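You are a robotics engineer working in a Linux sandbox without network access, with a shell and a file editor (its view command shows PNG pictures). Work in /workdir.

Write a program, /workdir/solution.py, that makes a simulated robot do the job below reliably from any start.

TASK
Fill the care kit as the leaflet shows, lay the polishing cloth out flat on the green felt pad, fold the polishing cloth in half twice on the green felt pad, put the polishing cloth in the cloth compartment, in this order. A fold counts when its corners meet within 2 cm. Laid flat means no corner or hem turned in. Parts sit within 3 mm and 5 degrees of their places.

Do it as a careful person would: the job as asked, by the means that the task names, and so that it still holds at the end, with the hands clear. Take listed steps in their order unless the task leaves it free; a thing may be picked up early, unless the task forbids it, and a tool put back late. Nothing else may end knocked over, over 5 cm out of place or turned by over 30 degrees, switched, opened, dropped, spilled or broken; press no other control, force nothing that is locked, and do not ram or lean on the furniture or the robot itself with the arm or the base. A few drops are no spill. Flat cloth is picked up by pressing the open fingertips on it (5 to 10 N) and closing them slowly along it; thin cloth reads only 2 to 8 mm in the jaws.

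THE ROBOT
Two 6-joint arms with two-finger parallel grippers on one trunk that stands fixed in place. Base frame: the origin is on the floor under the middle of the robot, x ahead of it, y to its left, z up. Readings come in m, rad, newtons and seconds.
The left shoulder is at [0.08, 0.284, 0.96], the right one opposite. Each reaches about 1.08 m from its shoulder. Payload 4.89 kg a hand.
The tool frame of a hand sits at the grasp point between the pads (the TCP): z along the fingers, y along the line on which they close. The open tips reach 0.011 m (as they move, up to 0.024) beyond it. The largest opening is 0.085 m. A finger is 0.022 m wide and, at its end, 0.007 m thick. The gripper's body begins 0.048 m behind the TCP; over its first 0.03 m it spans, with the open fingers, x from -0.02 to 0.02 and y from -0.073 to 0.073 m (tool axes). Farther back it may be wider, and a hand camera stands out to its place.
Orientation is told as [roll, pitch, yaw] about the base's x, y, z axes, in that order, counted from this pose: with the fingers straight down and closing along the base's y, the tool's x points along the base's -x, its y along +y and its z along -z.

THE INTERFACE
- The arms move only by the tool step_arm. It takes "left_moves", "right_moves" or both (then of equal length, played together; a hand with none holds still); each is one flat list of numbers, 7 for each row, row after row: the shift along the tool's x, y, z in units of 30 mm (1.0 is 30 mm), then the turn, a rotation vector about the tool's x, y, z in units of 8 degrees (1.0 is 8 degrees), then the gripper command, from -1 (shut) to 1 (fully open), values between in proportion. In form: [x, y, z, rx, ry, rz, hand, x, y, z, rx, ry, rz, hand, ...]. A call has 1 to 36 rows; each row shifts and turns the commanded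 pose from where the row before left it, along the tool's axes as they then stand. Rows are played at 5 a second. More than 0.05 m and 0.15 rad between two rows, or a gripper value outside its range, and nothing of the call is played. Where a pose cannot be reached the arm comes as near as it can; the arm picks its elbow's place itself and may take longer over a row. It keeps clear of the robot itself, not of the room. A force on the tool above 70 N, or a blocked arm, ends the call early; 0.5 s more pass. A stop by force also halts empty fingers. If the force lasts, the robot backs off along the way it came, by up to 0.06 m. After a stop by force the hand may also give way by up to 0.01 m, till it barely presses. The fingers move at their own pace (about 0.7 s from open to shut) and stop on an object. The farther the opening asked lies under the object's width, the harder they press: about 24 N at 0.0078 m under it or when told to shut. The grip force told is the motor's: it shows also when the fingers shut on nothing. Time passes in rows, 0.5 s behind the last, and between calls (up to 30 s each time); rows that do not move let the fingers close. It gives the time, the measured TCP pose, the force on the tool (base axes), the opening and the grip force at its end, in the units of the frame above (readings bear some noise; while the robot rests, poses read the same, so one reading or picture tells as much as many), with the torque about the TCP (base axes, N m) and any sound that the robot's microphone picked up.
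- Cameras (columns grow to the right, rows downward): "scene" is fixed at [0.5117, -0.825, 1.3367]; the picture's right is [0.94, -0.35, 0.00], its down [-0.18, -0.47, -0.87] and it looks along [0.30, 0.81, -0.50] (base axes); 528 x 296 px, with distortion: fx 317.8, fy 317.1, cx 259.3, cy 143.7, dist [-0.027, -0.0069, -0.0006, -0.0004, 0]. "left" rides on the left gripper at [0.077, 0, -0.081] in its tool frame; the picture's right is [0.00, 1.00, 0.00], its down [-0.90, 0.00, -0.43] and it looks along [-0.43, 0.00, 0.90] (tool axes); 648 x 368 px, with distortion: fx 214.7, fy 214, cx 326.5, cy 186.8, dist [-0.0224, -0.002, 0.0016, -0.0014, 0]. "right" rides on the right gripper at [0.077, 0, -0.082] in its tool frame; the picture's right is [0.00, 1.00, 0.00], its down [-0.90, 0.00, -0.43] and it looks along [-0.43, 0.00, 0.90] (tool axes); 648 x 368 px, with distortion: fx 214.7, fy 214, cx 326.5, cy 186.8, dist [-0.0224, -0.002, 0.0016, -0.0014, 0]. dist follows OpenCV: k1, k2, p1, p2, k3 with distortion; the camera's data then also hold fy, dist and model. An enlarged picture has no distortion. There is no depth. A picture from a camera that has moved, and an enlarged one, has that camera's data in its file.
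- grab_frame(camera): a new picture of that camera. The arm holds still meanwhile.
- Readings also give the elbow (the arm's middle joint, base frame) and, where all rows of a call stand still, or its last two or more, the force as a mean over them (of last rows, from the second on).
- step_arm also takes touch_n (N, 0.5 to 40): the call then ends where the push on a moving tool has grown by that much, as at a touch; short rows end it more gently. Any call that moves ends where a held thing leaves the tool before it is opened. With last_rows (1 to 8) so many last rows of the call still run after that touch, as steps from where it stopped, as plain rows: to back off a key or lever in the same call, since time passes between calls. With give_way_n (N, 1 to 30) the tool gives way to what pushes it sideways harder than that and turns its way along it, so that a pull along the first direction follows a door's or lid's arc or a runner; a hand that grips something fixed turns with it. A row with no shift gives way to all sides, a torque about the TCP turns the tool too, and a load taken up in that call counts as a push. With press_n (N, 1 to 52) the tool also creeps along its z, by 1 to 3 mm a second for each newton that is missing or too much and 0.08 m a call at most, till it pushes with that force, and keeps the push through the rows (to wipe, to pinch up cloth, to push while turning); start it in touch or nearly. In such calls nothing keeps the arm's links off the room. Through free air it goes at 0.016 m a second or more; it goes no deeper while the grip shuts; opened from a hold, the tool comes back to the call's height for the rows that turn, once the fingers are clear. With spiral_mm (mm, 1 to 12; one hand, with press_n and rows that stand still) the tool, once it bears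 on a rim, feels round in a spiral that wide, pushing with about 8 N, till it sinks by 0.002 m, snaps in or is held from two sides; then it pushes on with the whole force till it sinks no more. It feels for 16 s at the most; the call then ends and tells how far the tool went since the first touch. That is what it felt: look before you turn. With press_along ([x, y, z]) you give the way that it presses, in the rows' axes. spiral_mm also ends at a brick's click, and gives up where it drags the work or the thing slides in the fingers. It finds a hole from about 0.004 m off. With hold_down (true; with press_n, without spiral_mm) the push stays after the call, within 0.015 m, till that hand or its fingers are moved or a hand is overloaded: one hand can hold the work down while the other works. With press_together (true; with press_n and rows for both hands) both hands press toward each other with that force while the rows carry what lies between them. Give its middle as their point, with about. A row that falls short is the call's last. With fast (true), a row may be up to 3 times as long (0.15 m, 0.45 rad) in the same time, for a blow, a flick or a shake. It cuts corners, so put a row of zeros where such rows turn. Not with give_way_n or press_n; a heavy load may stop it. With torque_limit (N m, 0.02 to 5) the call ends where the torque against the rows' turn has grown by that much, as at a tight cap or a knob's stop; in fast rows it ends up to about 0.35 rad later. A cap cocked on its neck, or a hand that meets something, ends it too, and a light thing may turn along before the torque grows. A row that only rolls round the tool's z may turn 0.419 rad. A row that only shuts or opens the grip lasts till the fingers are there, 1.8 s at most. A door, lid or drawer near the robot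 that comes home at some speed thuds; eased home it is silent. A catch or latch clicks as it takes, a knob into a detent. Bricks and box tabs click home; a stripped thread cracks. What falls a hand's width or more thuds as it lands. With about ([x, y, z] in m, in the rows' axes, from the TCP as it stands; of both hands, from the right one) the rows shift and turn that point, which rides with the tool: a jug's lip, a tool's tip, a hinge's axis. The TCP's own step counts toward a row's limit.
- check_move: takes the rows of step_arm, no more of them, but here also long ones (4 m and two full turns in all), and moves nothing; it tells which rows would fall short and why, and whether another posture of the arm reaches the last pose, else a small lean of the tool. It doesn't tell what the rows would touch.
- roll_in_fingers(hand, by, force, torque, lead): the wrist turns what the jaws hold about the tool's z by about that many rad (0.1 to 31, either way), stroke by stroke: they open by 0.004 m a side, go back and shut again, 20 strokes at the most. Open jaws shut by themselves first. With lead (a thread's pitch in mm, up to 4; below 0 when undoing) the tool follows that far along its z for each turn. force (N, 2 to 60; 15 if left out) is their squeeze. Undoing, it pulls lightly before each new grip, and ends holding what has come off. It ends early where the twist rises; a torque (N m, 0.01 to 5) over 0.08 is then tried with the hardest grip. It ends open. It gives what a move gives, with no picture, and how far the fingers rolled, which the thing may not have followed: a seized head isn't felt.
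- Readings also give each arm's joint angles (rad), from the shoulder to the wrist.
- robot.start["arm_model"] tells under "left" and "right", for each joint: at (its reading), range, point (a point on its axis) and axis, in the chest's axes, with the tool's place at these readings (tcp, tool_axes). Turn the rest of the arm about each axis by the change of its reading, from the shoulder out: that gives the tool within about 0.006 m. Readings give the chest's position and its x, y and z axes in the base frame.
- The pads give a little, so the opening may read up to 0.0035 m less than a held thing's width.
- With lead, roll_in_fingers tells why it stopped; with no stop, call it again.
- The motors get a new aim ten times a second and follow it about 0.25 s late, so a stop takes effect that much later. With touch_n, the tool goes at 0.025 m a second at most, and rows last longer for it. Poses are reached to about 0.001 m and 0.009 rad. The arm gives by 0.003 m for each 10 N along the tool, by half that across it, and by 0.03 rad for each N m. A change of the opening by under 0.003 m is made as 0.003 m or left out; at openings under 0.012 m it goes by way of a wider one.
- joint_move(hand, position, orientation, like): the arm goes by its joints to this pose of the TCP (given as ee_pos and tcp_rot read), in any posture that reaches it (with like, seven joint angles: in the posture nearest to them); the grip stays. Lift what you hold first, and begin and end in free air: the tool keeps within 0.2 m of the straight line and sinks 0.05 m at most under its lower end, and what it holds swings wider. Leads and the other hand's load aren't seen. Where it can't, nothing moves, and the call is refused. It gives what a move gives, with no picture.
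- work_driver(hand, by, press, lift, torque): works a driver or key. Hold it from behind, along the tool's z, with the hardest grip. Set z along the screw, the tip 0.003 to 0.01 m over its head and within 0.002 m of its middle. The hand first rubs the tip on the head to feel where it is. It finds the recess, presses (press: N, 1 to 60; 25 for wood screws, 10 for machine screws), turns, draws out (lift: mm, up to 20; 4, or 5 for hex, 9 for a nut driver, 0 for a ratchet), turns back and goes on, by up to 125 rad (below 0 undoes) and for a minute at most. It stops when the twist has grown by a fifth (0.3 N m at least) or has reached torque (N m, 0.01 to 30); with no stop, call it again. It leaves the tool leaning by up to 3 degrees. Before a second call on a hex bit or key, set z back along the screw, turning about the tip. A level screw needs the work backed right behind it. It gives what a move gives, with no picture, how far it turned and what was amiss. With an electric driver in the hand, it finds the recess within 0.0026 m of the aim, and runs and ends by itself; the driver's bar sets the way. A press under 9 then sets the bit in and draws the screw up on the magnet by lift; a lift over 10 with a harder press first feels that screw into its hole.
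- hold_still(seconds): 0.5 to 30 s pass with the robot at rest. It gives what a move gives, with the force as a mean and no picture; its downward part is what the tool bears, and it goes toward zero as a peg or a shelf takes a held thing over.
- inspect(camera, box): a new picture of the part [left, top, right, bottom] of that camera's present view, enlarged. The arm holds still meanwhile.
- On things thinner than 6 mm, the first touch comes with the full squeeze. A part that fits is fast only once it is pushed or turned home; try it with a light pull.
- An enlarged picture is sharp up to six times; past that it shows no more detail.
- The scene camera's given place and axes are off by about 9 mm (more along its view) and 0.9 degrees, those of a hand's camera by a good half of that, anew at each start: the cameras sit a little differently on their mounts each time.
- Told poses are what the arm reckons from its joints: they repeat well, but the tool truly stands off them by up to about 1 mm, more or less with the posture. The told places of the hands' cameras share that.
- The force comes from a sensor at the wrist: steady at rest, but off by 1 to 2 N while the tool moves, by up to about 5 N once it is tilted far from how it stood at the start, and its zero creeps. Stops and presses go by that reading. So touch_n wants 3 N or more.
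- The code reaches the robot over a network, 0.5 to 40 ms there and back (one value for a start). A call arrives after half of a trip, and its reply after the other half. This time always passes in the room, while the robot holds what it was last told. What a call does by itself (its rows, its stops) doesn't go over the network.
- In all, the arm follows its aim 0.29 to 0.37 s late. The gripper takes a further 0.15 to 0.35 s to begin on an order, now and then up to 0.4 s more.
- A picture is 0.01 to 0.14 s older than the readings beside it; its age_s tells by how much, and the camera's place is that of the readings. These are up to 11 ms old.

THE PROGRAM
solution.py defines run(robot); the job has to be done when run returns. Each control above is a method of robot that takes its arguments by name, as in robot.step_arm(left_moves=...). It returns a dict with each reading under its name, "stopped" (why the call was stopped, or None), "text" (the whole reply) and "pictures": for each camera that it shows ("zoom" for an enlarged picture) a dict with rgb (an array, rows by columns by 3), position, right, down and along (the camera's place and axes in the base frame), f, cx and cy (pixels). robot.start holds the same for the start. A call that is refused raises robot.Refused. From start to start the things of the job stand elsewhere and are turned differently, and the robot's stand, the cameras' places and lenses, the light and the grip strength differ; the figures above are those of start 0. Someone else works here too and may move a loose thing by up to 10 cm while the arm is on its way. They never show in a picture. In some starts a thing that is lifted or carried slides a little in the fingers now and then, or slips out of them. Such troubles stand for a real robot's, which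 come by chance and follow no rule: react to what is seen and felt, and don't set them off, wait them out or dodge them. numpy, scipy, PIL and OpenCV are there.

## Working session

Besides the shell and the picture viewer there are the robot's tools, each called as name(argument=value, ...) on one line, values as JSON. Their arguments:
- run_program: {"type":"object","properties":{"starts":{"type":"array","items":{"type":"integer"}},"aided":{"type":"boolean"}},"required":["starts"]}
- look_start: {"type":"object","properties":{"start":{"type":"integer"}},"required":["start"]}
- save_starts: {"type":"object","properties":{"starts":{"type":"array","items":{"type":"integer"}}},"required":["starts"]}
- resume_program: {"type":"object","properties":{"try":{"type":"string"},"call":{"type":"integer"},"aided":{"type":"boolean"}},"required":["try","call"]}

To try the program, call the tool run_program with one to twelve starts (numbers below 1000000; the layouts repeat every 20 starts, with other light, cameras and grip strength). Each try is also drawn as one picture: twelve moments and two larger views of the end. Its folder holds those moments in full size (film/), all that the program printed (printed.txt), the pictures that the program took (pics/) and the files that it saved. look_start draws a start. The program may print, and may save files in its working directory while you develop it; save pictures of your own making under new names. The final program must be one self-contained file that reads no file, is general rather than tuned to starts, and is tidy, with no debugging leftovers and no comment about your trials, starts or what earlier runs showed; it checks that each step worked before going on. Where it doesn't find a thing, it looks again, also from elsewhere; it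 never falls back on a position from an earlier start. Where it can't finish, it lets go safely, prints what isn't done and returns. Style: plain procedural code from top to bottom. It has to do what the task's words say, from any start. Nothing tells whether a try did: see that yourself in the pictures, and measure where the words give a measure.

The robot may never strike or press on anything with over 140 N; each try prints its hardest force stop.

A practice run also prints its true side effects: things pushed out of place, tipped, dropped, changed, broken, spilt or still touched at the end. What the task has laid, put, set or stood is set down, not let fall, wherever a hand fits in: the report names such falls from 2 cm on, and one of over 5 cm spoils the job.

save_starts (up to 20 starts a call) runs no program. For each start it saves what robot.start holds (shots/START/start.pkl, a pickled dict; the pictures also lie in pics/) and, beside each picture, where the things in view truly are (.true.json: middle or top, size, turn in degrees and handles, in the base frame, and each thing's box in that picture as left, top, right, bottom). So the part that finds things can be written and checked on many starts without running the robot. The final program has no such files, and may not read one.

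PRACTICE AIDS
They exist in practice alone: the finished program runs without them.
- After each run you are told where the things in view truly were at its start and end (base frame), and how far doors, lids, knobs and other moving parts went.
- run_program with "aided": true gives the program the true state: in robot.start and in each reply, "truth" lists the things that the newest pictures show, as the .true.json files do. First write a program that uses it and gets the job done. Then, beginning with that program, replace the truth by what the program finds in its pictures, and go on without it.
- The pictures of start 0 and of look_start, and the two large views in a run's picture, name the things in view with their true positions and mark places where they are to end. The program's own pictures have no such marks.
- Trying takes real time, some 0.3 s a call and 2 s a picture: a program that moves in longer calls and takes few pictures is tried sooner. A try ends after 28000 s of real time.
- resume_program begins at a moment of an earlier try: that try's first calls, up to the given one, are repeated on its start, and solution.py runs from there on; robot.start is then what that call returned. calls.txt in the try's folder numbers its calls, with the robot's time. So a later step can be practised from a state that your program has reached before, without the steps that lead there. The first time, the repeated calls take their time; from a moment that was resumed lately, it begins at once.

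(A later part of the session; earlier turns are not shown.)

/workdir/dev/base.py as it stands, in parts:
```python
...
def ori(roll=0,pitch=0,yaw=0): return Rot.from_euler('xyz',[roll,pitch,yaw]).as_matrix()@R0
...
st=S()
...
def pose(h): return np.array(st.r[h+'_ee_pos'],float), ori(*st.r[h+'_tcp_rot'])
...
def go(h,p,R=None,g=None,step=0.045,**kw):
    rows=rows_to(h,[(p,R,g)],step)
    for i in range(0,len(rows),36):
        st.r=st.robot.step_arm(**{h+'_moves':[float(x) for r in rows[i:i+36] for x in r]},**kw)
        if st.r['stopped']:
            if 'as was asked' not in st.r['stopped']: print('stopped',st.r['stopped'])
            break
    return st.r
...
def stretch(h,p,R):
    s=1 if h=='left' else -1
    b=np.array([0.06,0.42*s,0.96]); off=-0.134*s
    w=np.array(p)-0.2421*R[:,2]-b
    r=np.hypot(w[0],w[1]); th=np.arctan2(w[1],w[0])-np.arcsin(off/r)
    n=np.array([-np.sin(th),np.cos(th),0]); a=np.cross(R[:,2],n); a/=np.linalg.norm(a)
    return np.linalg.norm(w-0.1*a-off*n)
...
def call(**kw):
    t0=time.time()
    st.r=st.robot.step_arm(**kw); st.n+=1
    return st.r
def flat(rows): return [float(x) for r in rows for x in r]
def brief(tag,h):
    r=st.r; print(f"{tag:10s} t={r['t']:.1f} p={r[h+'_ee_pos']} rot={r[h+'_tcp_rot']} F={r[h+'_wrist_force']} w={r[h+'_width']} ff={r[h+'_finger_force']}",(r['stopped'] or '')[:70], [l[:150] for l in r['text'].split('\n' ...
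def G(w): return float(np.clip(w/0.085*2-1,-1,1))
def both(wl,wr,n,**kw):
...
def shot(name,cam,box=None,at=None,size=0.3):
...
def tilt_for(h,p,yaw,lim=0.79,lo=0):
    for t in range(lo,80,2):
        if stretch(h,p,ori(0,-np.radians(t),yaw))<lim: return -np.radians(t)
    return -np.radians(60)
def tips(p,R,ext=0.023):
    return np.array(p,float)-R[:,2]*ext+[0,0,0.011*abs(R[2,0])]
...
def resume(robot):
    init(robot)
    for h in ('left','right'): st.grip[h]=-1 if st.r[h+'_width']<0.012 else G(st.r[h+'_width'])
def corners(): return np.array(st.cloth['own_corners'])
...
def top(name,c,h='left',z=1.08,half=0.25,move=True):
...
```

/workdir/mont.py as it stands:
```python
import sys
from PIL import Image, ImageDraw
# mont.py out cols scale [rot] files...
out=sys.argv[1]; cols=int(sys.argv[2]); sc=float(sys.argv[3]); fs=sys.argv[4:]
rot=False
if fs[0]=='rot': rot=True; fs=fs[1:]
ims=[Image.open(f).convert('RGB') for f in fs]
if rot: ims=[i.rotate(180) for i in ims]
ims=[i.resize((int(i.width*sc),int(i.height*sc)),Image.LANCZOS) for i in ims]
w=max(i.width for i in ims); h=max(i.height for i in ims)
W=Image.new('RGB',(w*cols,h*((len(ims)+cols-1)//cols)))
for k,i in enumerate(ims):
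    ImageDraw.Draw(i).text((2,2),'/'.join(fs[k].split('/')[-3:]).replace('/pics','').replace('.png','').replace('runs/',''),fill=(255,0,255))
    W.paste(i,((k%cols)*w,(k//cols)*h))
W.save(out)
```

run_program(starts=[3,4,6,9], aided=true)

```text
start 3: the program ran to its end; ended at 30 s after 13 calls; force stops 0; side effects: none; picture: runs/009_start3/film.png
truly, at the start (base frame, m): cork block middle [0.653, -0.134, 0.755], turned -90.0 degrees; wax tin middle [0.653, -0.056, 0.756], turned 169.0 degrees; wax brush middle [0.694, -0.377, 0.77], turned 8.0 degrees; oil bottle middle [0.668, -0.221, 0.786], turned -110.0 degrees; yellow wax stick middle [0.636, -0.363, 0.771], turned -131.0 degrees; red wax stick middle [0.735, -0.537, 0.771], turned -172.0 degrees; black wax stick middle [0.673, -0.459, 0.771], turned -133.0 degrees; polishing cloth middle [0.787, 0.511, 0.757], its own corners [[0.694, 0.546, 0.741], [0.695, 0.467, 0.749], [0.872, 0.515, 0.741], [0.86, 0.607, 0.743]], 28% lying open; green felt pad top [0.795, 0.165, 0.743], turned -90.0 degrees; cloth compartment top [0.862, -0.15, 0.746], turned -90.0 degrees; care kit tray middle [0.862, -0.22, 0.757], turned -90.0 degrees
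truly, at the end (base frame, m): cork block middle [0.653, -0.134, 0.755], turned -90.0 degrees; wax tin middle [0.653, -0.056, 0.756], turned 169.0 degrees; wax brush middle [0.694, -0.377, 0.77], turned 8.0 degrees; oil bottle middle [0.668, -0.221, 0.786], turned -110.0 degrees; yellow wax stick middle [0.636, -0.363, 0.771], turned -131.0 degrees; red wax stick middle [0.735, -0.537, 0.771], turned -172.0 degrees; black wax stick middle [0.673, -0.459, 0.771], turned -133.0 degrees; polishing cloth middle [0.746, 0.267, 0.748], its own corners [[0.824, 0.179, 0.744], [0.784, 0.414, 0.762], [0.889, 0.225, 0.744], [0.644, 0.112, 0.748]], 51% lying open; green felt pad top [0.795, 0.165, 0.743], turned -90.0 degrees; cloth compartment top [0.862, -0.15, 0.746], turned -90.0 degrees; care kit tray middle [0.862, -0.22, 0.757], turned -90.0 degrees
above      t=3.6 p=[0.7096, 0.4743, 0.7726] rot=[0.0, 0.004, -1.124] F=[0.0, -0.1, -0.2] w=0.0353 ff=0.1  []
touch      t=4.9 p=[0.7103, 0.4744, 0.7653] rot=[0.003, 0.003, -1.124] F=[-0.1, -0.3, 1.6] w=0.0353 ff=0.2 stopped in row 1 (left hand): the force on the tool changed by as much []
pinch      t=13.9 p=[0.7109, 0.4741, 0.7661] rot=[0.002, 0.0, -1.12] F=[-1.8, 0.8, 6.3] w=0.0047 ff=9.2  []
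    h0 [[0.798, 0.029, 0.877], [0.771, 0.044, 1.115], [0.795, 0.028, 0.875], [0.723, 0.064, 0.776]] 1.125 0.17
    t0 [[0.824, 0.179, 0.744], [0.784, 0.414, 0.762], [0.889, 0.225, 0.744], [0.644, 0.112, 0.748]] 0.773 0.51

start 4: the program ran to its end; ended at 33 s after 13 calls; force stops 0; side effects: none; picture: runs/009_start4/film.png
truly, at the start (base frame, m): cork block middle [0.689, -0.104, 0.755], turned -93.0 degrees; wax tin middle [0.712, -0.344, 0.756], turned 77.0 degrees; wax brush middle [0.627, -0.329, 0.77], turned -93.0 degrees; oil bottle middle [0.614, -0.265, 0.786], turned -2.0 degrees; yellow wax stick middle [0.714, -0.506, 0.771], turned -4.0 degrees; red wax stick middle [0.717, -0.261, 0.771], turned 30.0 degrees; black wax stick middle [0.898, -0.5, 0.771], turned -16.0 degrees; polishing cloth middle [0.872, 0.438, 0.757], its own corners [[0.802, 0.449, 0.741], [0.786, 0.383, 0.749], [0.955, 0.456, 0.741], [0.882, 0.538, 0.741]], 25% lying open; green felt pad top [0.795, 0.115, 0.743], turned -90.0 degrees; cloth compartment top [0.862, -0.2, 0.746], turned -90.0 degrees; care kit tray middle [0.862, -0.27, 0.757], turned -90.0 degrees
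truly, at the end (base frame, m): cork block middle [0.689, -0.104, 0.755], turned -93.0 degrees; wax tin middle [0.712, -0.344, 0.756], turned 77.0 degrees; wax brush middle [0.627, -0.329, 0.77], turned -93.0 degrees; oil bottle middle [0.614, -0.265, 0.786], turned -2.0 degrees; yellow wax stick middle [0.714, -0.506, 0.771], turned -4.0 degrees; red wax stick middle [0.717, -0.261, 0.771], turned 30.0 degrees; black wax stick middle [0.898, -0.5, 0.771], turned -16.0 degrees; polishing cloth middle [0.809, 0.219, 0.753], its own corners [[0.755, 0.146, 0.76], [0.784, 0.404, 0.752], [0.736, 0.166, 0.744], [0.861, 0.065, 0.744]], 45% lying open; green felt pad top [0.795, 0.115, 0.743], turned -90.0 degrees; cloth compartment top [0.862, -0.2, 0.746], turned -90.0 degrees; care kit tray middle [0.862, -0.27, 0.757], turned -90.0 degrees
above      t=3.7 p=[0.8002, 0.3925, 0.7721] rot=[-0.002, 0.003, -1.004] F=[0.5, -0.2, 0.2] w=0.0348 ff=0.1  []
touch      t=4.9 p=[0.8006, 0.3926, 0.7657] rot=[0.009, 0.002, -1.0] F=[1.4, -0.4, 2.0] w=0.0352 ff=0.7 stopped in row 1 (left hand): the force on the tool changed by as much []
pinch      t=13.9 p=[0.8007, 0.3927, 0.767] rot=[0.003, -0.005, -1.0] F=[1.6, -0.8, 5.6] w=0.004 ff=2.9  []
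    h0 [[0.783, 0.018, 0.859], [0.782, 0.026, 1.116], [0.766, 0.074, 0.881], [0.851, -0.002, 0.754]] 1.122 0.15
    t0 [[0.755, 0.146, 0.76], [0.784, 0.404, 0.752], [0.736, 0.166, 0.744], [0.861, 0.065, 0.744]] 0.785 0.45

start 6: the program ran to its end; ended at 26 s after 13 calls; force stops 0; side effects: none; picture: runs/009_start6/film.png
truly, at the start (base frame, m): cork block middle [0.671, -0.163, 0.755], turned -71.0 degrees; wax tin middle [0.676, -0.055, 0.756], turned -82.0 degrees; wax brush middle [0.715, -0.524, 0.77], turned -51.0 degrees; oil bottle middle [0.717, -0.283, 0.786], turned 118.0 degrees; yellow wax stick middle [0.636, -0.459, 0.771], turned 116.0 degrees; red wax stick middle [0.653, -0.281, 0.771], turned -88.0 degrees; black wax stick middle [0.652, -0.358, 0.771], turned -99.0 degrees; polishing cloth middle [0.813, 0.548, 0.755], its own corners [[0.731, 0.549, 0.741], [0.729, 0.48, 0.75], [0.919, 0.574, 0.741], [0.802, 0.639, 0.741]], 29% lying open; green felt pad top [0.795, 0.165, 0.743], turned -90.0 degrees; cloth compartment top [0.862, -0.15, 0.746], turned -90.0 degrees; care kit tray middle [0.862, -0.22, 0.757], turned -90.0 degrees
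truly, at the end (base frame, m): cork block middle [0.671, -0.163, 0.755], turned -71.0 degrees; wax tin middle [0.676, -0.055, 0.756], turned -82.0 degrees; wax brush middle [0.715, -0.524, 0.77], turned -51.0 degrees; oil bottle middle [0.717, -0.283, 0.786], turned 118.0 degrees; yellow wax stick middle [0.636, -0.459, 0.771], turned 116.0 degrees; red wax stick middle [0.653, -0.281, 0.771], turned -88.0 degrees; black wax stick middle [0.652, -0.358, 0.771], turned -99.0 degrees; polishing cloth middle [0.813, 0.542, 0.753], its own corners [[0.72, 0.537, 0.741], [0.736, 0.465, 0.751], [0.919, 0.573, 0.741], [0.802, 0.639, 0.741]], 30% lying open; green felt pad top [0.795, 0.165, 0.743], turned -90.0 degrees; cloth compartment top [0.862, -0.15, 0.746], turned -90.0 degrees; care kit tray middle [0.862, -0.22, 0.757], turned -90.0 degrees
above      t=3.6 p=[0.783, 0.4922, 0.7726] rot=[0.003, -0.005, 0.181] F=[-0.3, -0.1, 0.9] w=0.0303 ff=0.1  []
touch      t=4.9 p=[0.783, 0.4925, 0.7661] rot=[0.005, -0.003, 0.183] F=[-0.4, -0.5, 2.8] w=0.0303 ff=0.0 stopped in row 1 (left hand): the force on the tool changed by as much []
pinch      t=9.1 p=[0.7833, 0.4929, 0.7663] rot=[0.004, 0.002, 0.178] F=[-0.4, 1.1, 5.4] w=0.0 ff=21.8  []
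    h0 [[0.72, 0.537, 0.741], [0.736, 0.465, 0.751], [0.919, 0.573, 0.741], [0.802, 0.639, 0.741]] 0.786 0.3
    t0 [[0.72, 0.537, 0.741], [0.736, 0.465, 0.751], [0.919, 0.573, 0.741], [0.802, 0.639, 0.741]] 0.786 0.3

start 9: the program ran to its end; ended at 26 s after 13 calls; force stops 0; side effects: none; picture: runs/009_start9/film.png
truly, at the start (base frame, m): cork block middle [0.683, -0.308, 0.755], turned -81.0 degrees; wax tin middle [0.653, -0.19, 0.756], turned -100.0 degrees; wax brush middle [0.663, -0.402, 0.77], turned 107.0 degrees; oil bottle middle [0.723, -0.177, 0.786], turned -174.0 degrees; yellow wax stick middle [0.704, -0.62, 0.771], turned 46.0 degrees; red wax stick middle [0.72, -0.23, 0.771], turned -95.0 degrees; black wax stick middle [0.698, -0.546, 0.771], turned -170.0 degrees; polishing cloth middle [0.758, 0.36, 0.756], its own corners [[0.654, 0.396, 0.743], [0.664, 0.324, 0.751], [0.854, 0.337, 0.741], [0.802, 0.465, 0.741]], 30% lying open; green felt pad top [0.795, 0.065, 0.743], turned -90.0 degrees; cloth compartment top [0.862, -0.25, 0.746], turned -90.0 degrees; care kit tray middle [0.862, -0.32, 0.757], turned -90.0 degrees
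truly, at the end (base frame, m): cork block middle [0.683, -0.308, 0.755], turned -81.0 degrees; wax tin middle [0.653, -0.19, 0.756], turned -100.0 degrees; wax brush middle [0.663, -0.402, 0.77], turned 107.0 degrees; oil bottle middle [0.723, -0.177, 0.786], turned -174.0 degrees; yellow wax stick middle [0.704, -0.62, 0.771], turned 46.0 degrees; red wax stick middle [0.72, -0.23, 0.771], turned -95.0 degrees; black wax stick middle [0.698, -0.546, 0.771], turned -170.0 degrees; polishing cloth middle [0.781, 0.207, 0.751], its own corners [[0.745, 0.124, 0.763], [0.732, 0.356, 0.763], [0.768, 0.137, 0.749], [0.775, 0.112, 0.743]], 30% lying open; green felt pad top [0.795, 0.065, 0.743], turned -90.0 degrees; cloth compartment top [0.862, -0.25, 0.746], turned -90.0 degrees; care kit tray middle [0.862, -0.32, 0.757], turned -90.0 degrees
above      t=3.2 p=[0.7193, 0.3196, 0.7724] rot=[0.0, 0.0, -0.134] F=[-0.5, -0.1, 0.3] w=0.0304 ff=0.0  []
touch      t=4.5 p=[0.7196, 0.3199, 0.7659] rot=[0.002, -0.002, -0.134] F=[-0.3, 0.3, 2.0] w=0.0304 ff=0.1 stopped in row 1 (left hand): the force on the tool changed by as much []
pinch      t=8.8 p=[0.7199, 0.3201, 0.7663] rot=[0.007, -0.003, -0.138] F=[1.0, 0.2, 6.5] w=0.002 ff=33.9  []
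    h0 [[0.712, -0.027, 0.905], [0.736, 0.034, 1.121], [0.737, -0.011, 0.901], [0.764, 0.097, 0.763]] 1.135 0.13
    t0 [[0.745, 0.124, 0.763], [0.732, 0.356, 0.763], [0.768, 0.137, 0.749], [0.775, 0.112, 0.743]] 0.77 0.3
```

```bash
cd /workdir; python3 mont.py v/a.png 4 0.7 rot runs/009_start{3,4,6,9}/h0.png;  python3 mont.py v/b.png 4 0.7 runs/009_start{3,4,6,9}/t0_t.png; cat > stack.py <<'E'
import sys
from PIL import Image
ims=[Image.open(f) for f in sys.argv[2:]]
W=Image.new('RGB',(max(i.width for i in ims),sum(i.height for i in ims))); y=0
for i in ims: W.paste(i,(0,y)); y+=i.height
W.save(sys.argv[1])
E
python3 stack.py v/a.png v/a.png v/b.png
```

```text
(no output)
```

View /workdir/v/a.png

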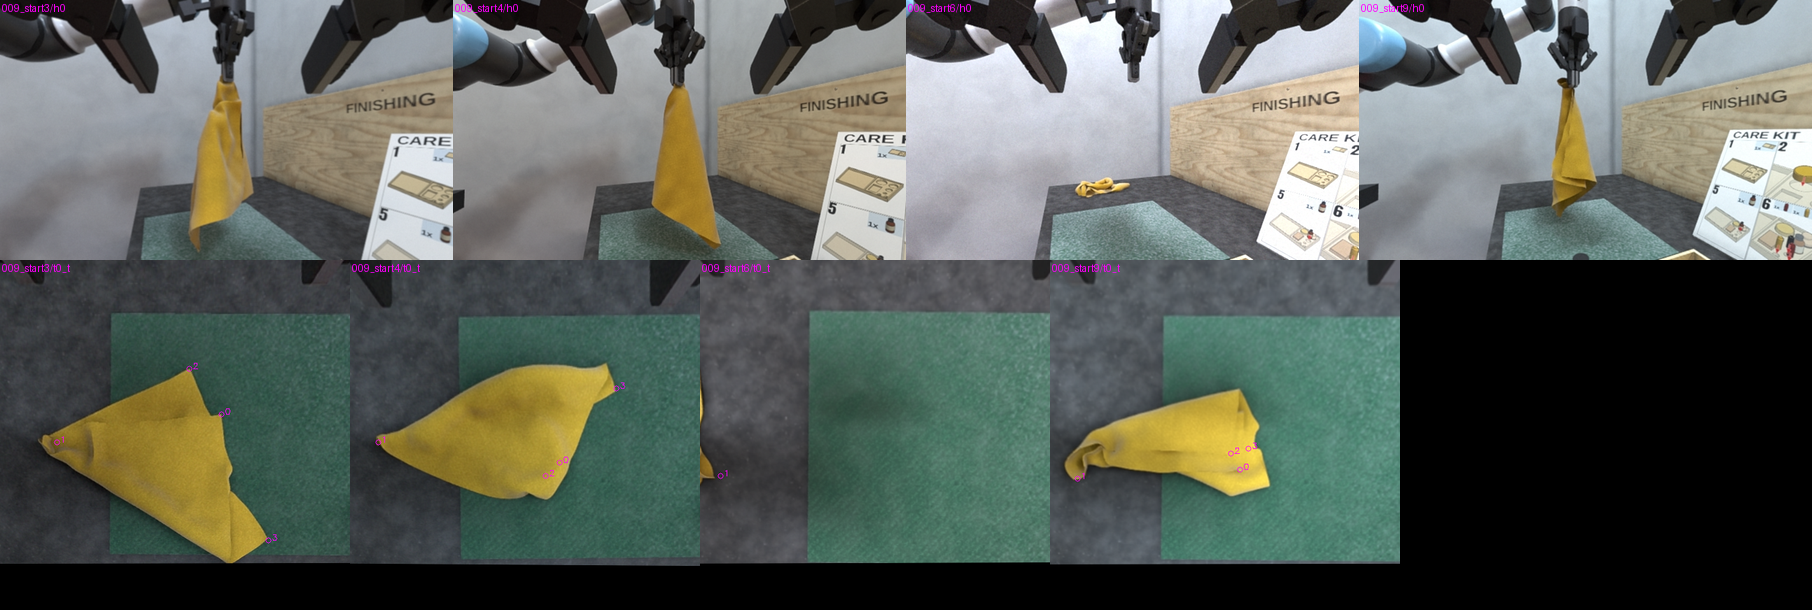

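```bash
cd /workdir; cat >> dev/base.py <<'E'
BASE={'left':np.array([0.06,0.42]),'right':np.array([0.06,-0.42])}
def hold(h,tip,yaw,lim=0.785):
    d=np.array(tip[:2])-BASE[h]; d/=np.linalg.norm(d)
    for t in np.radians(np.arange(0,66,1)):
        R=Rot.from_rotvec(t*np.array([d[1],-d[0],0])).as_matrix()@ori(0,0,yaw); p=np.array(tip)-0.022*R[:,2]
        if stretch(h,p,R)<lim: break
    return p,R
def pair(way,step=0.03,**kw):
    wl=[];wr=[];n=[]; last={h:pose(h) for h in BASE}
    for (a,ya),(b,yb) in way:
        new={'left':hold('left',a,ya),'right':hold('right',b,yb)}
        n.append(max(1,int(np.ceil(max(max(np.linalg.norm(new[h][0]-last[h][0])/step,Rot.from_matrix(new[h][1].T@last[h][1]).magnitude()/0.13) for h in BASE)))))
        wl.append((*new['left'],st.grip['left'])); wr.append((*new['right'],st.grip['right'])); last=new
    both(wl,wr,n,**kw)
def tip(h):
    p,R=pose(h); return p+0.022*R[:,2]
def pinch3(h,p,yaw,w=0.035,press=6,rows=5):
    R=ori(0,tilt_for(h,np.array(p)+[0,0,0.03],yaw,0.795),yaw); q=tips(p,R)
    go(h,q+[0,0,0.07]-R[:,2]*0.02,R,G(w))
    go(h,q+[0,0,0.010],R,G(w))
    go(h,q+[0,0,-0.012],R,G(w),touch_n=4)
    rs=[[0]*6+[G(w*(1-(i+1)/rows))] for i in range(rows)]+[[0]*6+[-1]]
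    call(**{h+'_moves':flat(rs)},press_n=press,press_along=[float(x) for x in R.T@[0,0,-1]]); st.grip[h]=-1; brief('pinch',h)
def u(a): return np.array([np.cos(a),np.sin(a),0])
def let_go(hs,w=0.03,up=0.08):
    for h in hs: st.grip[h]=G(w)
    call(**{h+'_moves':flat([[0]*6+[G(w)]]*2) for h in hs})
    call(**{h+'_moves':flat([list(pose(h)[1].T@([0,0,up/3]-pose(h)[1][:,2]*0.005)/0.03)+[0,0,0,G(w)]]*3) for h in hs})
def park(h,P): go(h,[0.6,P[1]-0.33 if h=='right' else P[1]+0.35,1.0],ori())
E
cat > dev/e8.py <<'E'
def run(robot):
    resume(robot); P=np.array([0.795,0.165,0.743]); V=lambda *a: np.array(a,float)
    shot('x','left'); c=corners()
    a=V(*c[1][:2],0.74)+0.005*u(-1.6); b=V(*c[2][:2],0.743)+0.02*u(2.8)
    go('right',[0.7,0.0,0.95],ori(0,-0.5,0.5))
    pinch3('left',a,-1.4); pinch3('right',b,0.5)
    d=np.linalg.norm(a-b); M=V(P[0]-0.05,P[1],1.06); Y=V(0,1,0)
    pair([((a+[0,0,0.08],-1.4),(b+[0,0,0.08],0.5)),((M+Y*d/2,-1.9),(M-Y*d/2,0.1))])
    pair([((M+Y*0.18,-1.9),(M-Y*0.18,0.1))],step=0.005,touch_n=3); brief('taut','left'); brief('taut','right')
    d=np.linalg.norm(tip('left')-tip('right')); print('d',d)
    shot('s0','scene',at=[P[0],P[1],0.9],size=0.5)
    d-=0.008
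    pair([((V(P[0]+x,P[1]+d/2,z),-1.9),(V(P[0]+x,P[1]-d/2,z),0.1)) for x,z in [(-0.17,1.02),(-0.09,0.97),(0.08,0.80),(0.12,0.76)]]); brief('down','right')
    shot('s1','scene',at=[P[0],P[1],0.8],size=0.5)
    let_go(['left','right']); park('right',P)
    top('t0',P)
E
cat dev/base.py dev/e8.py > solution.py
```

```text
(no output)
```

resume_program(try="runs/009_start3", call=13, aided=true)

```text
start 3: the program ran to its end; ended at 67 s after 21 calls; force stops 0; side effects: none; picture: runs/010_start3/film.png
truly, at the start (base frame, m): cork block middle [0.653, -0.134, 0.755], turned -90.0 degrees; wax tin middle [0.653, -0.056, 0.756], turned 169.0 degrees; wax brush middle [0.694, -0.377, 0.77], turned 8.0 degrees; oil bottle middle [0.668, -0.221, 0.786], turned -110.0 degrees; yellow wax stick middle [0.636, -0.363, 0.771], turned -131.0 degrees; red wax stick middle [0.735, -0.537, 0.771], turned -172.0 degrees; black wax stick middle [0.673, -0.459, 0.771], turned -133.0 degrees; polishing cloth middle [0.787, 0.511, 0.757], its own corners [[0.694, 0.546, 0.741], [0.695, 0.467, 0.749], [0.872, 0.515, 0.741], [0.86, 0.607, 0.743]], 28% lying open; green felt pad top [0.795, 0.165, 0.743], turned -90.0 degrees; cloth compartment top [0.862, -0.15, 0.746], turned -90.0 degrees; care kit tray middle [0.862, -0.22, 0.757], turned -90.0 degrees
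truly, at the end (base frame, m): cork block middle [0.653, -0.134, 0.755], turned -90.0 degrees; wax tin middle [0.653, -0.056, 0.756], turned 169.0 degrees; wax brush middle [0.694, -0.377, 0.77], turned 8.0 degrees; oil bottle middle [0.668, -0.221, 0.786], turned -110.0 degrees; yellow wax stick middle [0.636, -0.363, 0.771], turned -131.0 degrees; red wax stick middle [0.735, -0.537, 0.771], turned -172.0 degrees; black wax stick middle [0.673, -0.459, 0.771], turned -133.0 degrees; polishing cloth middle [0.811, 0.17, 0.75], its own corners [[0.71, 0.157, 0.744], [0.94, 0.287, 0.769], [0.938, 0.063, 0.744], [0.698, 0.033, 0.748]], 63% lying open; green felt pad top [0.795, 0.165, 0.743], turned -90.0 degrees; cloth compartment top [0.862, -0.15, 0.746], turned -90.0 degrees; care kit tray middle [0.862, -0.22, 0.757], turned -90.0 degrees
    x [[0.824, 0.179, 0.744], [0.784, 0.414, 0.762], [0.889, 0.225, 0.744], [0.644, 0.112, 0.748]] 0.773 0.51
pinch      t=40.9 p=[0.7845, 0.4084, 0.7653] rot=[0.0, 0.002, -1.394] F=[-1.0, 0.0, 6.1] w=0.0022 ff=37.1  []
pinch      t=48.7 p=[0.8562, 0.2241, 0.7668] rot=[0.0, -0.806, 0.502] F=[-0.7, -0.9, 5.9] w=0.0014 ff=38.8  []
taut       t=53.3 p=[0.7447, 0.2669, 1.0805] rot=[0.002, 0.002, -1.895] F=[-0.5, -2.1, 0.0] w=0.0022 ff=36.5 stopped in row 3 (left hand): the force on the tool changed by as much []
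taut       t=53.3 p=[0.7432, 0.0636, 1.0782] rot=[0.057, -0.099, 0.1] F=[-0.1, 1.4, 0.0] w=0.0014 ff=38.8 stopped in row 3 (left hand): the force on the tool changed by as much []
d 0.20187599268968848
    s0 [[0.738, 0.136, 0.886], [0.766, 0.281, 1.072], [0.75, 0.066, 1.041], [0.702, 0.055, 0.832]] 1.078 0.14
down       t=58.0 p=[0.9063, 0.0612, 0.78] rot=[0.155, -0.347, 0.075] F=[-0.3, 0.2, 0.3] w=0.0014 ff=38.9  []
    s1 [[0.712, 0.158, 0.744], [0.937, 0.275, 0.774], [0.922, 0.068, 0.746], [0.698, 0.033, 0.748]] 0.784 0.57
    t0 [[0.71, 0.157, 0.744], [0.94, 0.287, 0.769], [0.938, 0.063, 0.744], [0.698, 0.033, 0.748]] 0.774 0.63
```

```bash
cd /workdir; P=$(ls -d runs/* | tail -1); python3 mont.py v/a.png 3 0.9 $P/{s0,s1,t0_t}.png
```

```text
(no output)
```

View /workdir/v/a.png

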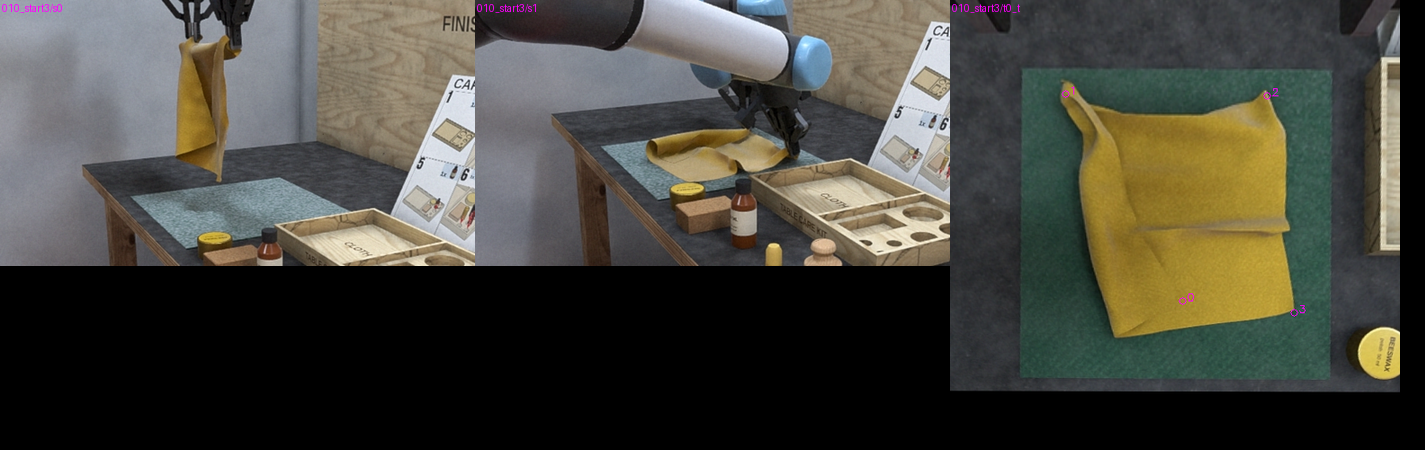

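```bash
cd /workdir; python3 -c "
from PIL import Image
a=Image.open('runs/010_start3/t0.png').rotate(180); b=Image.open('runs/009_start3/t0.png').rotate(180); print(a.size)
a=a.crop((150,80,480,420)).resize((742,765),Image.LANCZOS); b=b.crop((130,150,330,350)).resize((600,600),Image.LANCZOS)
W=Image.new('RGB',(1350,765)); W.paste(a,(0,0)); W.paste(b,(750,0)); W.save('v/a.png')"
```

```text
(648, 372)
```

View /workdir/v/a.png

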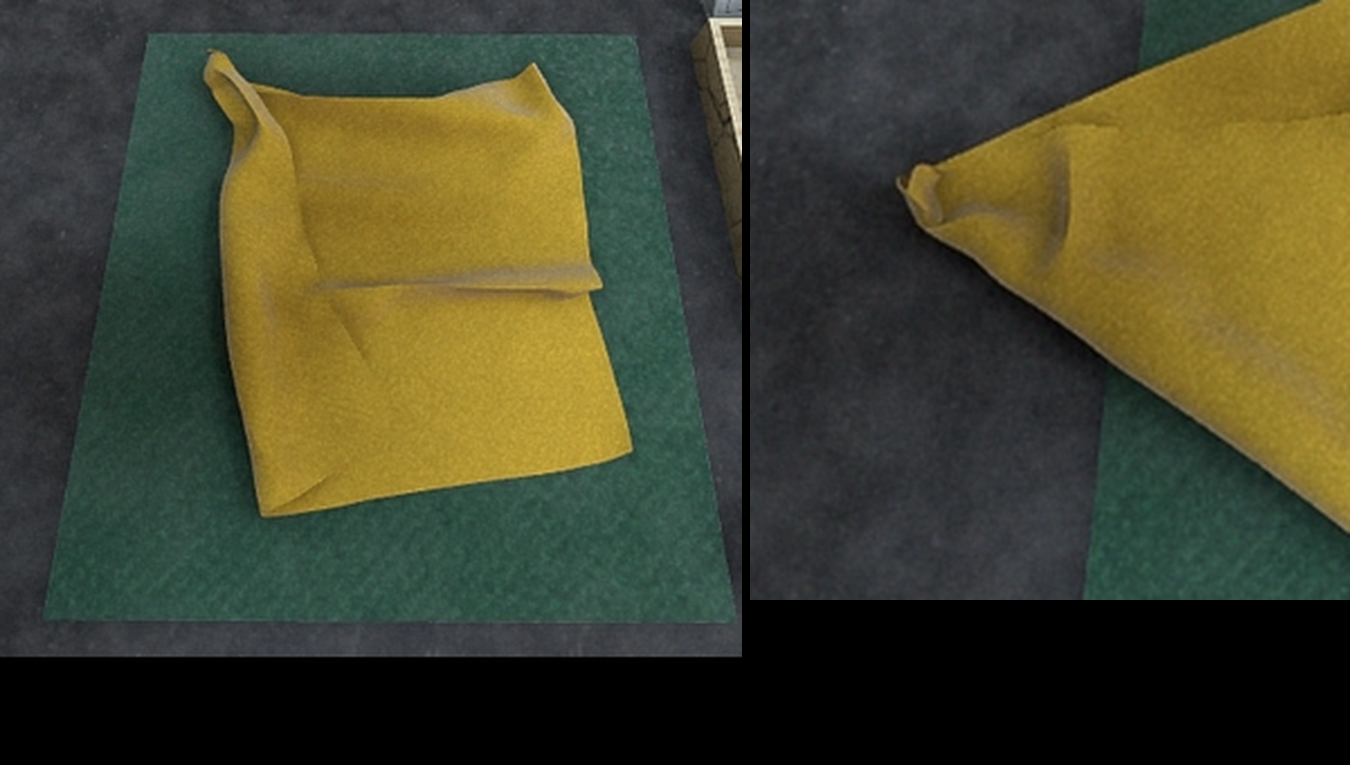

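```bash
cd /workdir; cat > dev/e9.py <<'E'
def run(robot):
    resume(robot); P=np.array([0.795,0.165,0.743]); V=lambda *a: np.array(a,float); t0=time.time()
    shot('x','left'); c=corners()
    a=V(*c[2][:2],0.743)+V(-0.016,0.000,0); b=V(*c[3][:2],0.743)+V(0.012,0.018,0)
    go('right',[0.68,0.0,0.9],ori(0,0,0))
    pinch3('left',a,0,w=0.03); pinch3('right',b,0.0,w=0.024,rows=4); print(time.time()-t0)
    shot('p0','left',[266,170,386,290]); shot('p1','right',[266,170,386,290])
    d=np.linalg.norm(a-b); M=V(P[0],P[1]+0.1,1.08); X=V(1,0,0)
    pair([((a+[0,0,0.08],0),(b+[0,0,0.08],0)),((M+X*d/2,0),(M-X*d/2,0))])
    pair([((M+X*0.18,0),(M-X*0.18,0))],step=0.005,touch_n=3); brief('taut','left'); brief('taut','right')
    d=np.linalg.norm(tip('left')-tip('right')); print('d',d)
    shot('s0','scene',at=[P[0],P[1]+0.1,0.9],size=0.5); print(time.time()-t0)
    d-=0.004
    pair([((V(P[0]+d/2,P[1]+y,z),0),(V(P[0]-d/2,P[1]+y,z),0)) for y,z in [(0.25,1.06),(0.15,1.0),(-0.07,0.78),(-0.13,0.755)]]); brief('down','right')
    shot('s1','scene',at=[P[0],P[1],0.8],size=0.5)
    let_go(['left','right']); park('right',P)
    top('t0',P); print(time.time()-t0)
E
cat dev/base.py dev/e9.py > solution.py; tail -1 runs/010_start3/calls.txt
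```

```text
34 67.1 s inspect
```

resume_program(try="runs/010_start3", call=34, aided=true)

```text
start 3: the program ran to its end; ended at 114 s after 25 calls; force stops 0; side effects: none; picture: runs/011_start3/film.png
truly, at the start (base frame, m): cork block middle [0.653, -0.134, 0.755], turned -90.0 degrees; wax tin middle [0.653, -0.056, 0.756], turned 169.0 degrees; wax brush middle [0.694, -0.377, 0.77], turned 8.0 degrees; oil bottle middle [0.668, -0.221, 0.786], turned -110.0 degrees; yellow wax stick middle [0.636, -0.363, 0.771], turned -131.0 degrees; red wax stick middle [0.735, -0.537, 0.771], turned -172.0 degrees; black wax stick middle [0.673, -0.459, 0.771], turned -133.0 degrees; polishing cloth middle [0.787, 0.511, 0.757], its own corners [[0.694, 0.546, 0.741], [0.695, 0.467, 0.749], [0.872, 0.515, 0.741], [0.86, 0.607, 0.743]], 28% lying open; green felt pad top [0.795, 0.165, 0.743], turned -90.0 degrees; cloth compartment top [0.862, -0.15, 0.746], turned -90.0 degrees; care kit tray middle [0.862, -0.22, 0.757], turned -90.0 degrees
truly, at the end (base frame, m): cork block middle [0.653, -0.134, 0.755], turned -90.0 degrees; wax tin middle [0.653, -0.056, 0.756], turned 169.0 degrees; wax brush middle [0.694, -0.377, 0.77], turned 8.0 degrees; oil bottle middle [0.668, -0.221, 0.786], turned -110.0 degrees; yellow wax stick middle [0.636, -0.363, 0.771], turned -131.0 degrees; red wax stick middle [0.735, -0.537, 0.771], turned -172.0 degrees; black wax stick middle [0.673, -0.459, 0.771], turned -133.0 degrees; polishing cloth middle [0.989, 0.397, 0.752], its own corners [[0.892, 0.362, 0.751], [1.084, 0.381, 0.741], [1.135, 0.339, 0.741], [1.031, 0.364, 0.746]], 33% lying open; green felt pad top [0.795, 0.165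, 0.743], turned -90.0 degrees; cloth compartment top [0.862, -0.15, 0.746], turned -90.0 degrees; care kit tray middle [0.862, -0.22, 0.757], turned -90.0 degrees
    x [[0.71, 0.157, 0.744], [0.94, 0.287, 0.769], [0.938, 0.063, 0.744], [0.698, 0.033, 0.748]] 0.774 0.63
pinch      t=80.4 p=[0.92, 0.0638, 0.7684] rot=[0.004, -0.145, 0.0] F=[-0.3, 2.3, 5.1] w=0.0061 ff=5.1  []
pinch      t=85.2 p=[0.7036, 0.0409, 0.8338] rot=[0.0, 0.002, -0.004] F=[-0.1, -0.2, 0.7] w=0.0 ff=30.9  []
29.199495315551758
    p0 [[0.71, 0.157, 0.744], [0.947, 0.265, 0.768], [0.935, 0.06, 0.744], [0.698, 0.033, 0.748]] 0.776 0.63
    p1 [[0.71, 0.157, 0.744], [0.947, 0.265, 0.768], [0.935, 0.06, 0.744], [0.698, 0.033, 0.748]] 0.776 0.63
taut       t=103.6 p=[0.9666, 0.2678, 1.0984] rot=[-0.086, -0.426, 0.017] F=[0.3, -0.4, -0.7] w=0.0014 ff=38.5  []
taut       t=103.6 p=[0.61, 0.2592, 1.1006] rot=[0.222, -0.183, -0.021] F=[-0.1, -0.4, -0.8] w=0.0 ff=30.9  []
d 0.3616898063382045
    s0 [[0.889, 0.232, 0.826], [1.083, 0.243, 0.837], [0.99, 0.265, 1.08], [1.03, 0.253, 0.835]] 1.093 0.16
79.19200277328491
down       t=105.4 p=[0.6074, 0.3985, 1.0788] rot=[0.597, -0.353, -0.114] F=[0.0, 0.6, -0.5] w=0.0 ff=31.2  ['right hand out of reach, approached as far as the arm can: row 5 (row 5: the arm would meet the other arm; short by 0.005 m and 0.017 rad)']
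    s1 [[0.885, 0.398, 0.808], [1.068, 0.392, 0.814], [0.988, 0.415, 1.061], [1.017, 0.405, 0.817]] 1.075 0.17
    t0 [[0.892, 0.362, 0.751], [1.084, 0.381, 0.741], [1.135, 0.339, 0.741], [1.031, 0.364, 0.746]] 0.784 0.33
95.75196170806885
```

```bash
cd /workdir; P=$(ls -d runs/* | tail -1); python3 mont.py v/a.png 3 0.8 $P/{p0,p1,s0,s1,t0_t}.png
```

```text
(no output)
```

View /workdir/v/a.png

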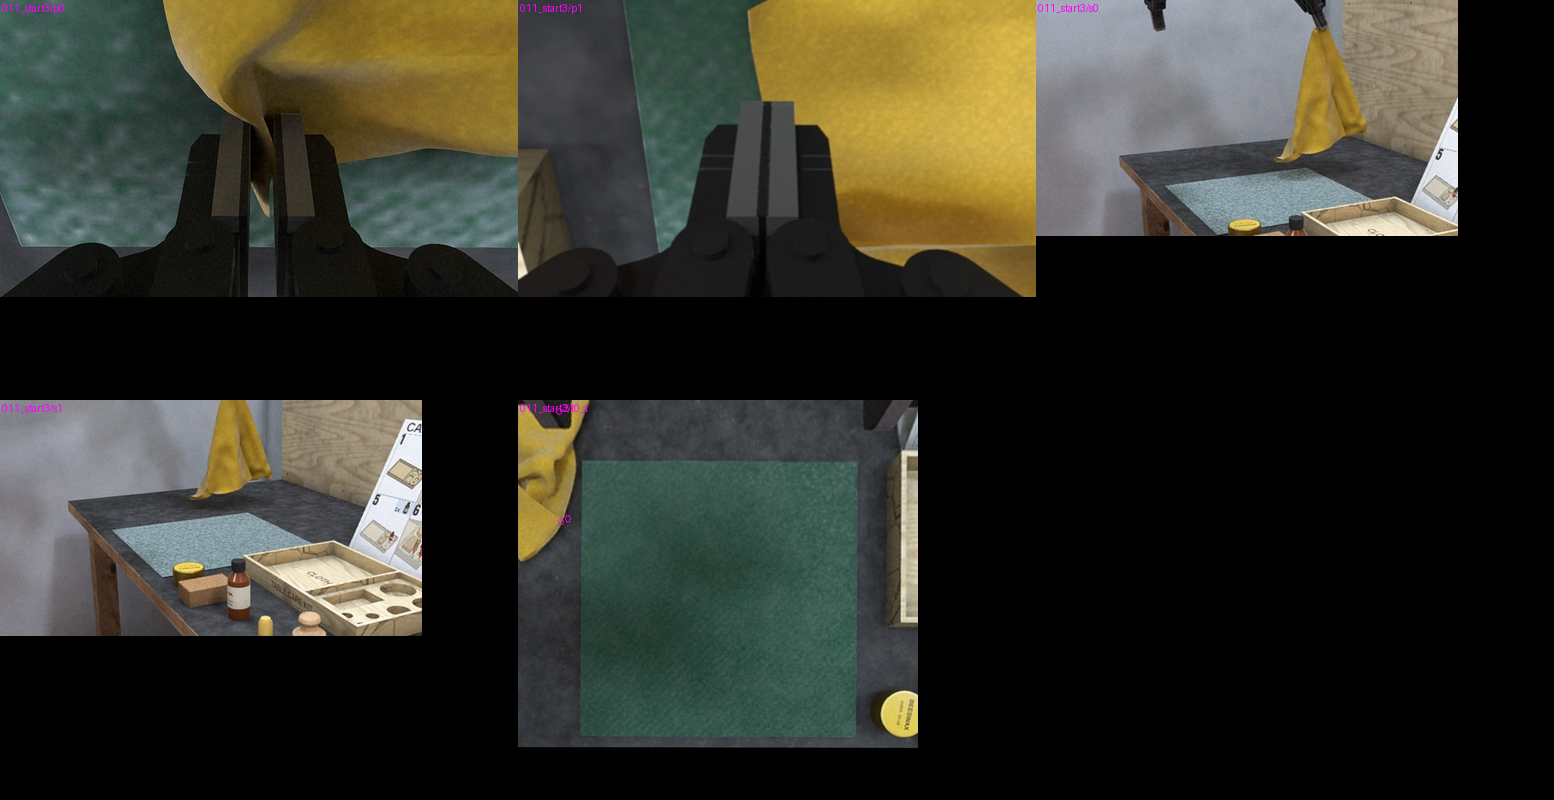

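```bash
cd /workdir; python3 -c "
from PIL import Image
a=Image.open('runs/011_start3/s0.png'); b=Image.open('runs/011_start3/t0.png').rotate(180); c=Image.open('runs/010_start3/s0.png')
a=a.crop((280,10,440,220)).resize((480,630),Image.LANCZOS); b=b.crop((20,0,260,210)).resize((720,630),Image.LANCZOS); c=c.crop((160,20,320,230)).resize((480,630),Image.LANCZOS)
W=Image.new('RGB',(1680,630)); W.paste(c,(0,0)); W.paste(a,(480,0)); W.paste(b,(960,0)); W.save('v/a.png')"
```

```text
(no output)
```

View /workdir/v/a.png

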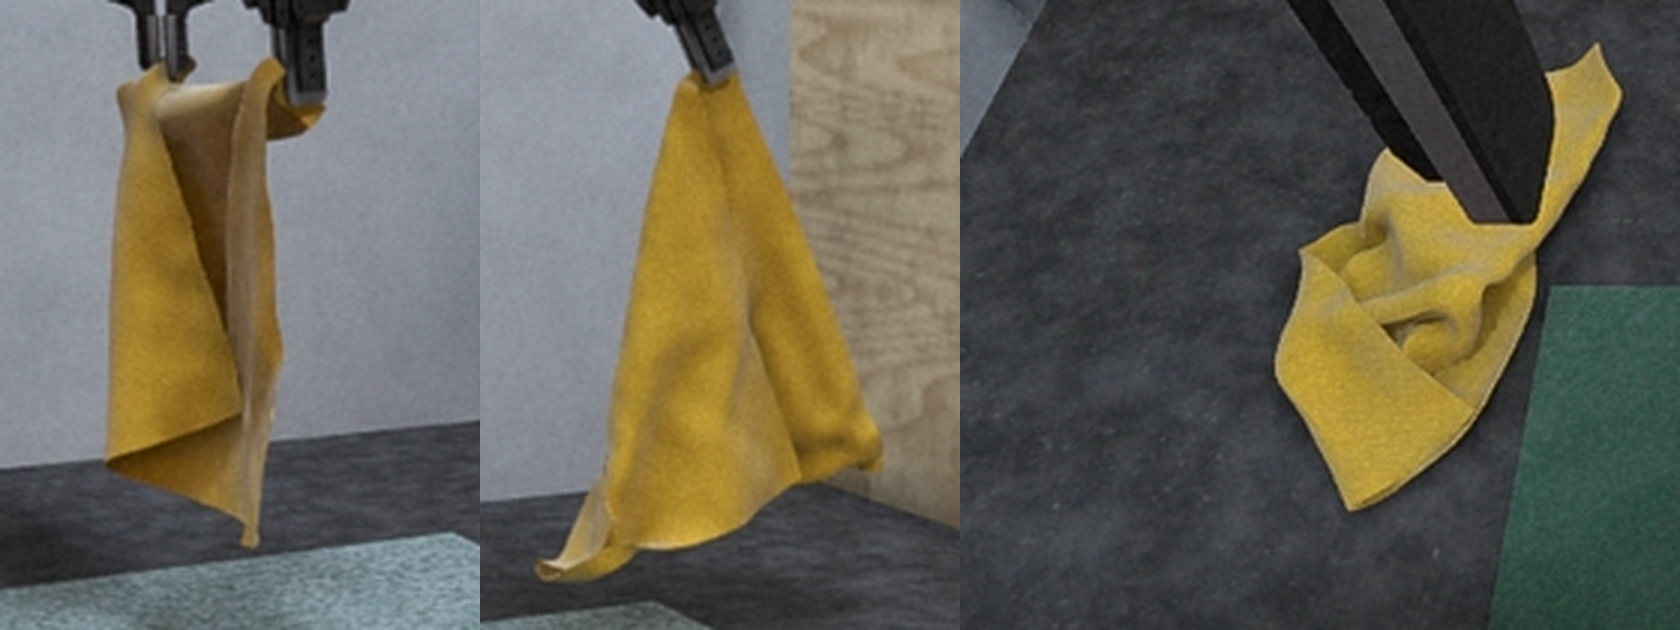

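```bash
cd /workdir; tail -18 runs/011_start3/calls.txt | tr '\n' ';'; cat > dev/e10.py <<'E'
def run(robot):
    resume(robot); P=np.array([0.795,0.165,0.743]); V=lambda *a: np.array(a,float); t0=time.time()
    H=V(0.8,0.3,1.17)
    go('right',[0.6,0.0,1.05],ori(0,-0.6,0.5),1)
    both([(H,ori(),-1)],[([0.72,0.1,0.98],ori(0,-1.15,1.2),1)],[10])
    shot('h0','right',[196,40,456,330])
    go('left',H,ori(0,0,-1.5)); shot('h1','right',[196,40,456,330])
    for k in range(2):
        call(left_moves=flat([[0,0,-3,0,0,0,-1],[0,0,3,0,0,0,-1]]*3+[[0]*6+[-1]]*3),fast=True); brief('shake','left')
        shot(f'h{k+2}','right',[196,40,456,330])
    call(left_moves=flat([[0,3,0,0,0,0,-1],[0,-3,0,0,0,0,-1]]*4+[[0]*6+[-1]]*6),fast=True); brief('shake','left')
    shot(f'h4','right',[196,40,456,330])
E
cat dev/base.py dev/e10.py > solution.py
```

```text
42 82.3 s step_arm;43 83.1 s step_arm;44 85.2 s step_arm;45 85.2 s inspect;46 85.2 s inspect;47 86.7 s step_arm;48 94.6 s step_arm;49 102.4 s step_arm;50 103.6 s step_arm;51 103.7 s grab_frame;52 103.7 s inspect;53 105.4 s step_arm;54 105.4 s inspect;55 107.0 s step_arm;56 108.1 s step_arm;57 111.5 s step_arm;58 113.5 s step_arm;59 113.5 s inspect;
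```

resume_program(try="runs/011_start3", call=52, aided=true)

```text
start 3: the program ran to its end; ended at 115 s after 11 calls; force stops 0; side effects: polishing cloth is still touched; picture: runs/012_start3/film.png
truly, at the start (base frame, m): cork block middle [0.653, -0.134, 0.755], turned -90.0 degrees; wax tin middle [0.653, -0.056, 0.756], turned 169.0 degrees; wax brush middle [0.694, -0.377, 0.77], turned 8.0 degrees; oil bottle middle [0.668, -0.221, 0.786], turned -110.0 degrees; yellow wax stick middle [0.636, -0.363, 0.771], turned -131.0 degrees; red wax stick middle [0.735, -0.537, 0.771], turned -172.0 degrees; black wax stick middle [0.673, -0.459, 0.771], turned -133.0 degrees; polishing cloth middle [0.787, 0.511, 0.757], its own corners [[0.694, 0.546, 0.741], [0.695, 0.467, 0.749], [0.872, 0.515, 0.741], [0.86, 0.607, 0.743]], 28% lying open; green felt pad top [0.795, 0.165, 0.743], turned -90.0 degrees; cloth compartment top [0.862, -0.15, 0.746], turned -90.0 degrees; care kit tray middle [0.862, -0.22, 0.757], turned -90.0 degrees
truly, at the end (base frame, m): cork block middle [0.653, -0.134, 0.755], turned -90.0 degrees; wax tin middle [0.653, -0.056, 0.756], turned 169.0 degrees; wax brush middle [0.694, -0.377, 0.77], turned 8.0 degrees; oil bottle middle [0.668, -0.221, 0.786], turned -110.0 degrees; yellow wax stick middle [0.636, -0.363, 0.771], turned -131.0 degrees; red wax stick middle [0.735, -0.537, 0.771], turned -172.0 degrees; black wax stick middle [0.673, -0.459, 0.771], turned -133.0 degrees; polishing cloth middle [0.805, 0.327, 1.029], its own corners [[0.786, 0.392, 0.952], [0.796, 0.222, 0.959], [0.801, 0.289, 1.203], [0.776, 0.269, 0.97]], 15% lying open; green felt pad top [0.795, 0.165, 0.743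], turned -90.0 degrees; cloth compartment top [0.862, -0.15, 0.746], turned -90.0 degrees; care kit tray middle [0.862, -0.22, 0.757], turned -90.0 degrees
    h0 [[0.724, 0.257, 0.898], [0.86, 0.296, 0.891], [0.814, 0.299, 1.142], [0.815, 0.306, 0.906]] 1.157 0.17
    h1 [[0.793, 0.39, 0.895], [0.741, 0.236, 0.899], [0.801, 0.288, 1.142], [0.769, 0.273, 0.91]] 1.157 0.17
shake      t=113.2 p=[0.7996, 0.3006, 1.2293] rot=[-0.002, -0.002, -1.497] F=[-0.5, -0.2, -0.9] w=0.0014 ff=38.7  ['left hand out of reach, approached as far as the arm can: row 1 (row 1: joint 3 at its end (1 is at the shoulder); short by 0.03 m and 0.0 rad)']
    h2 [[0.786, 0.392, 0.951], [0.759, 0.223, 0.96], [0.8, 0.288, 1.202], [0.76, 0.271, 0.97]] 1.216 0.16
shake      t=114.1 p=[0.7988, 0.3006, 1.2316] rot=[0.003, -0.004, -1.497] F=[-0.2, -0.4, -0.9] w=0.0014 ff=38.8  ['left hand out of reach, approached as far as the arm can: row 1 (row 1: joint 3 at its end (1 is at the shoulder); short by 0.088 m and 0.0 rad)']
    h3 [[0.776, 0.388, 0.953], [0.804, 0.223, 0.96], [0.8, 0.288, 1.204], [0.782, 0.268, 0.971]] 1.219 0.15
shake      t=115.0 p=[0.8001, 0.3011, 1.2303] rot=[0.003, -0.004, -1.497] F=[0.1, -0.7, -0.6] w=0.0014 ff=39.0  ['left hand out of reach, approached as far as the arm can: row 1 (row 1: joint 3 at its end (1 is at the shoulder); short by 0.088 m and 0.0 rad)']
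    h4 [[0.786, 0.392, 0.952], [0.795, 0.222, 0.959], [0.801, 0.289, 1.203], [0.776, 0.269, 0.97]] 1.217 0.15
```

```bash
cd /workdir; P=$(ls -d runs/* | tail -1); python3 mont.py v/a.png 3 0.9 rot $P/h{0,1,2,3,4}.png
```

```text
(no output)
```

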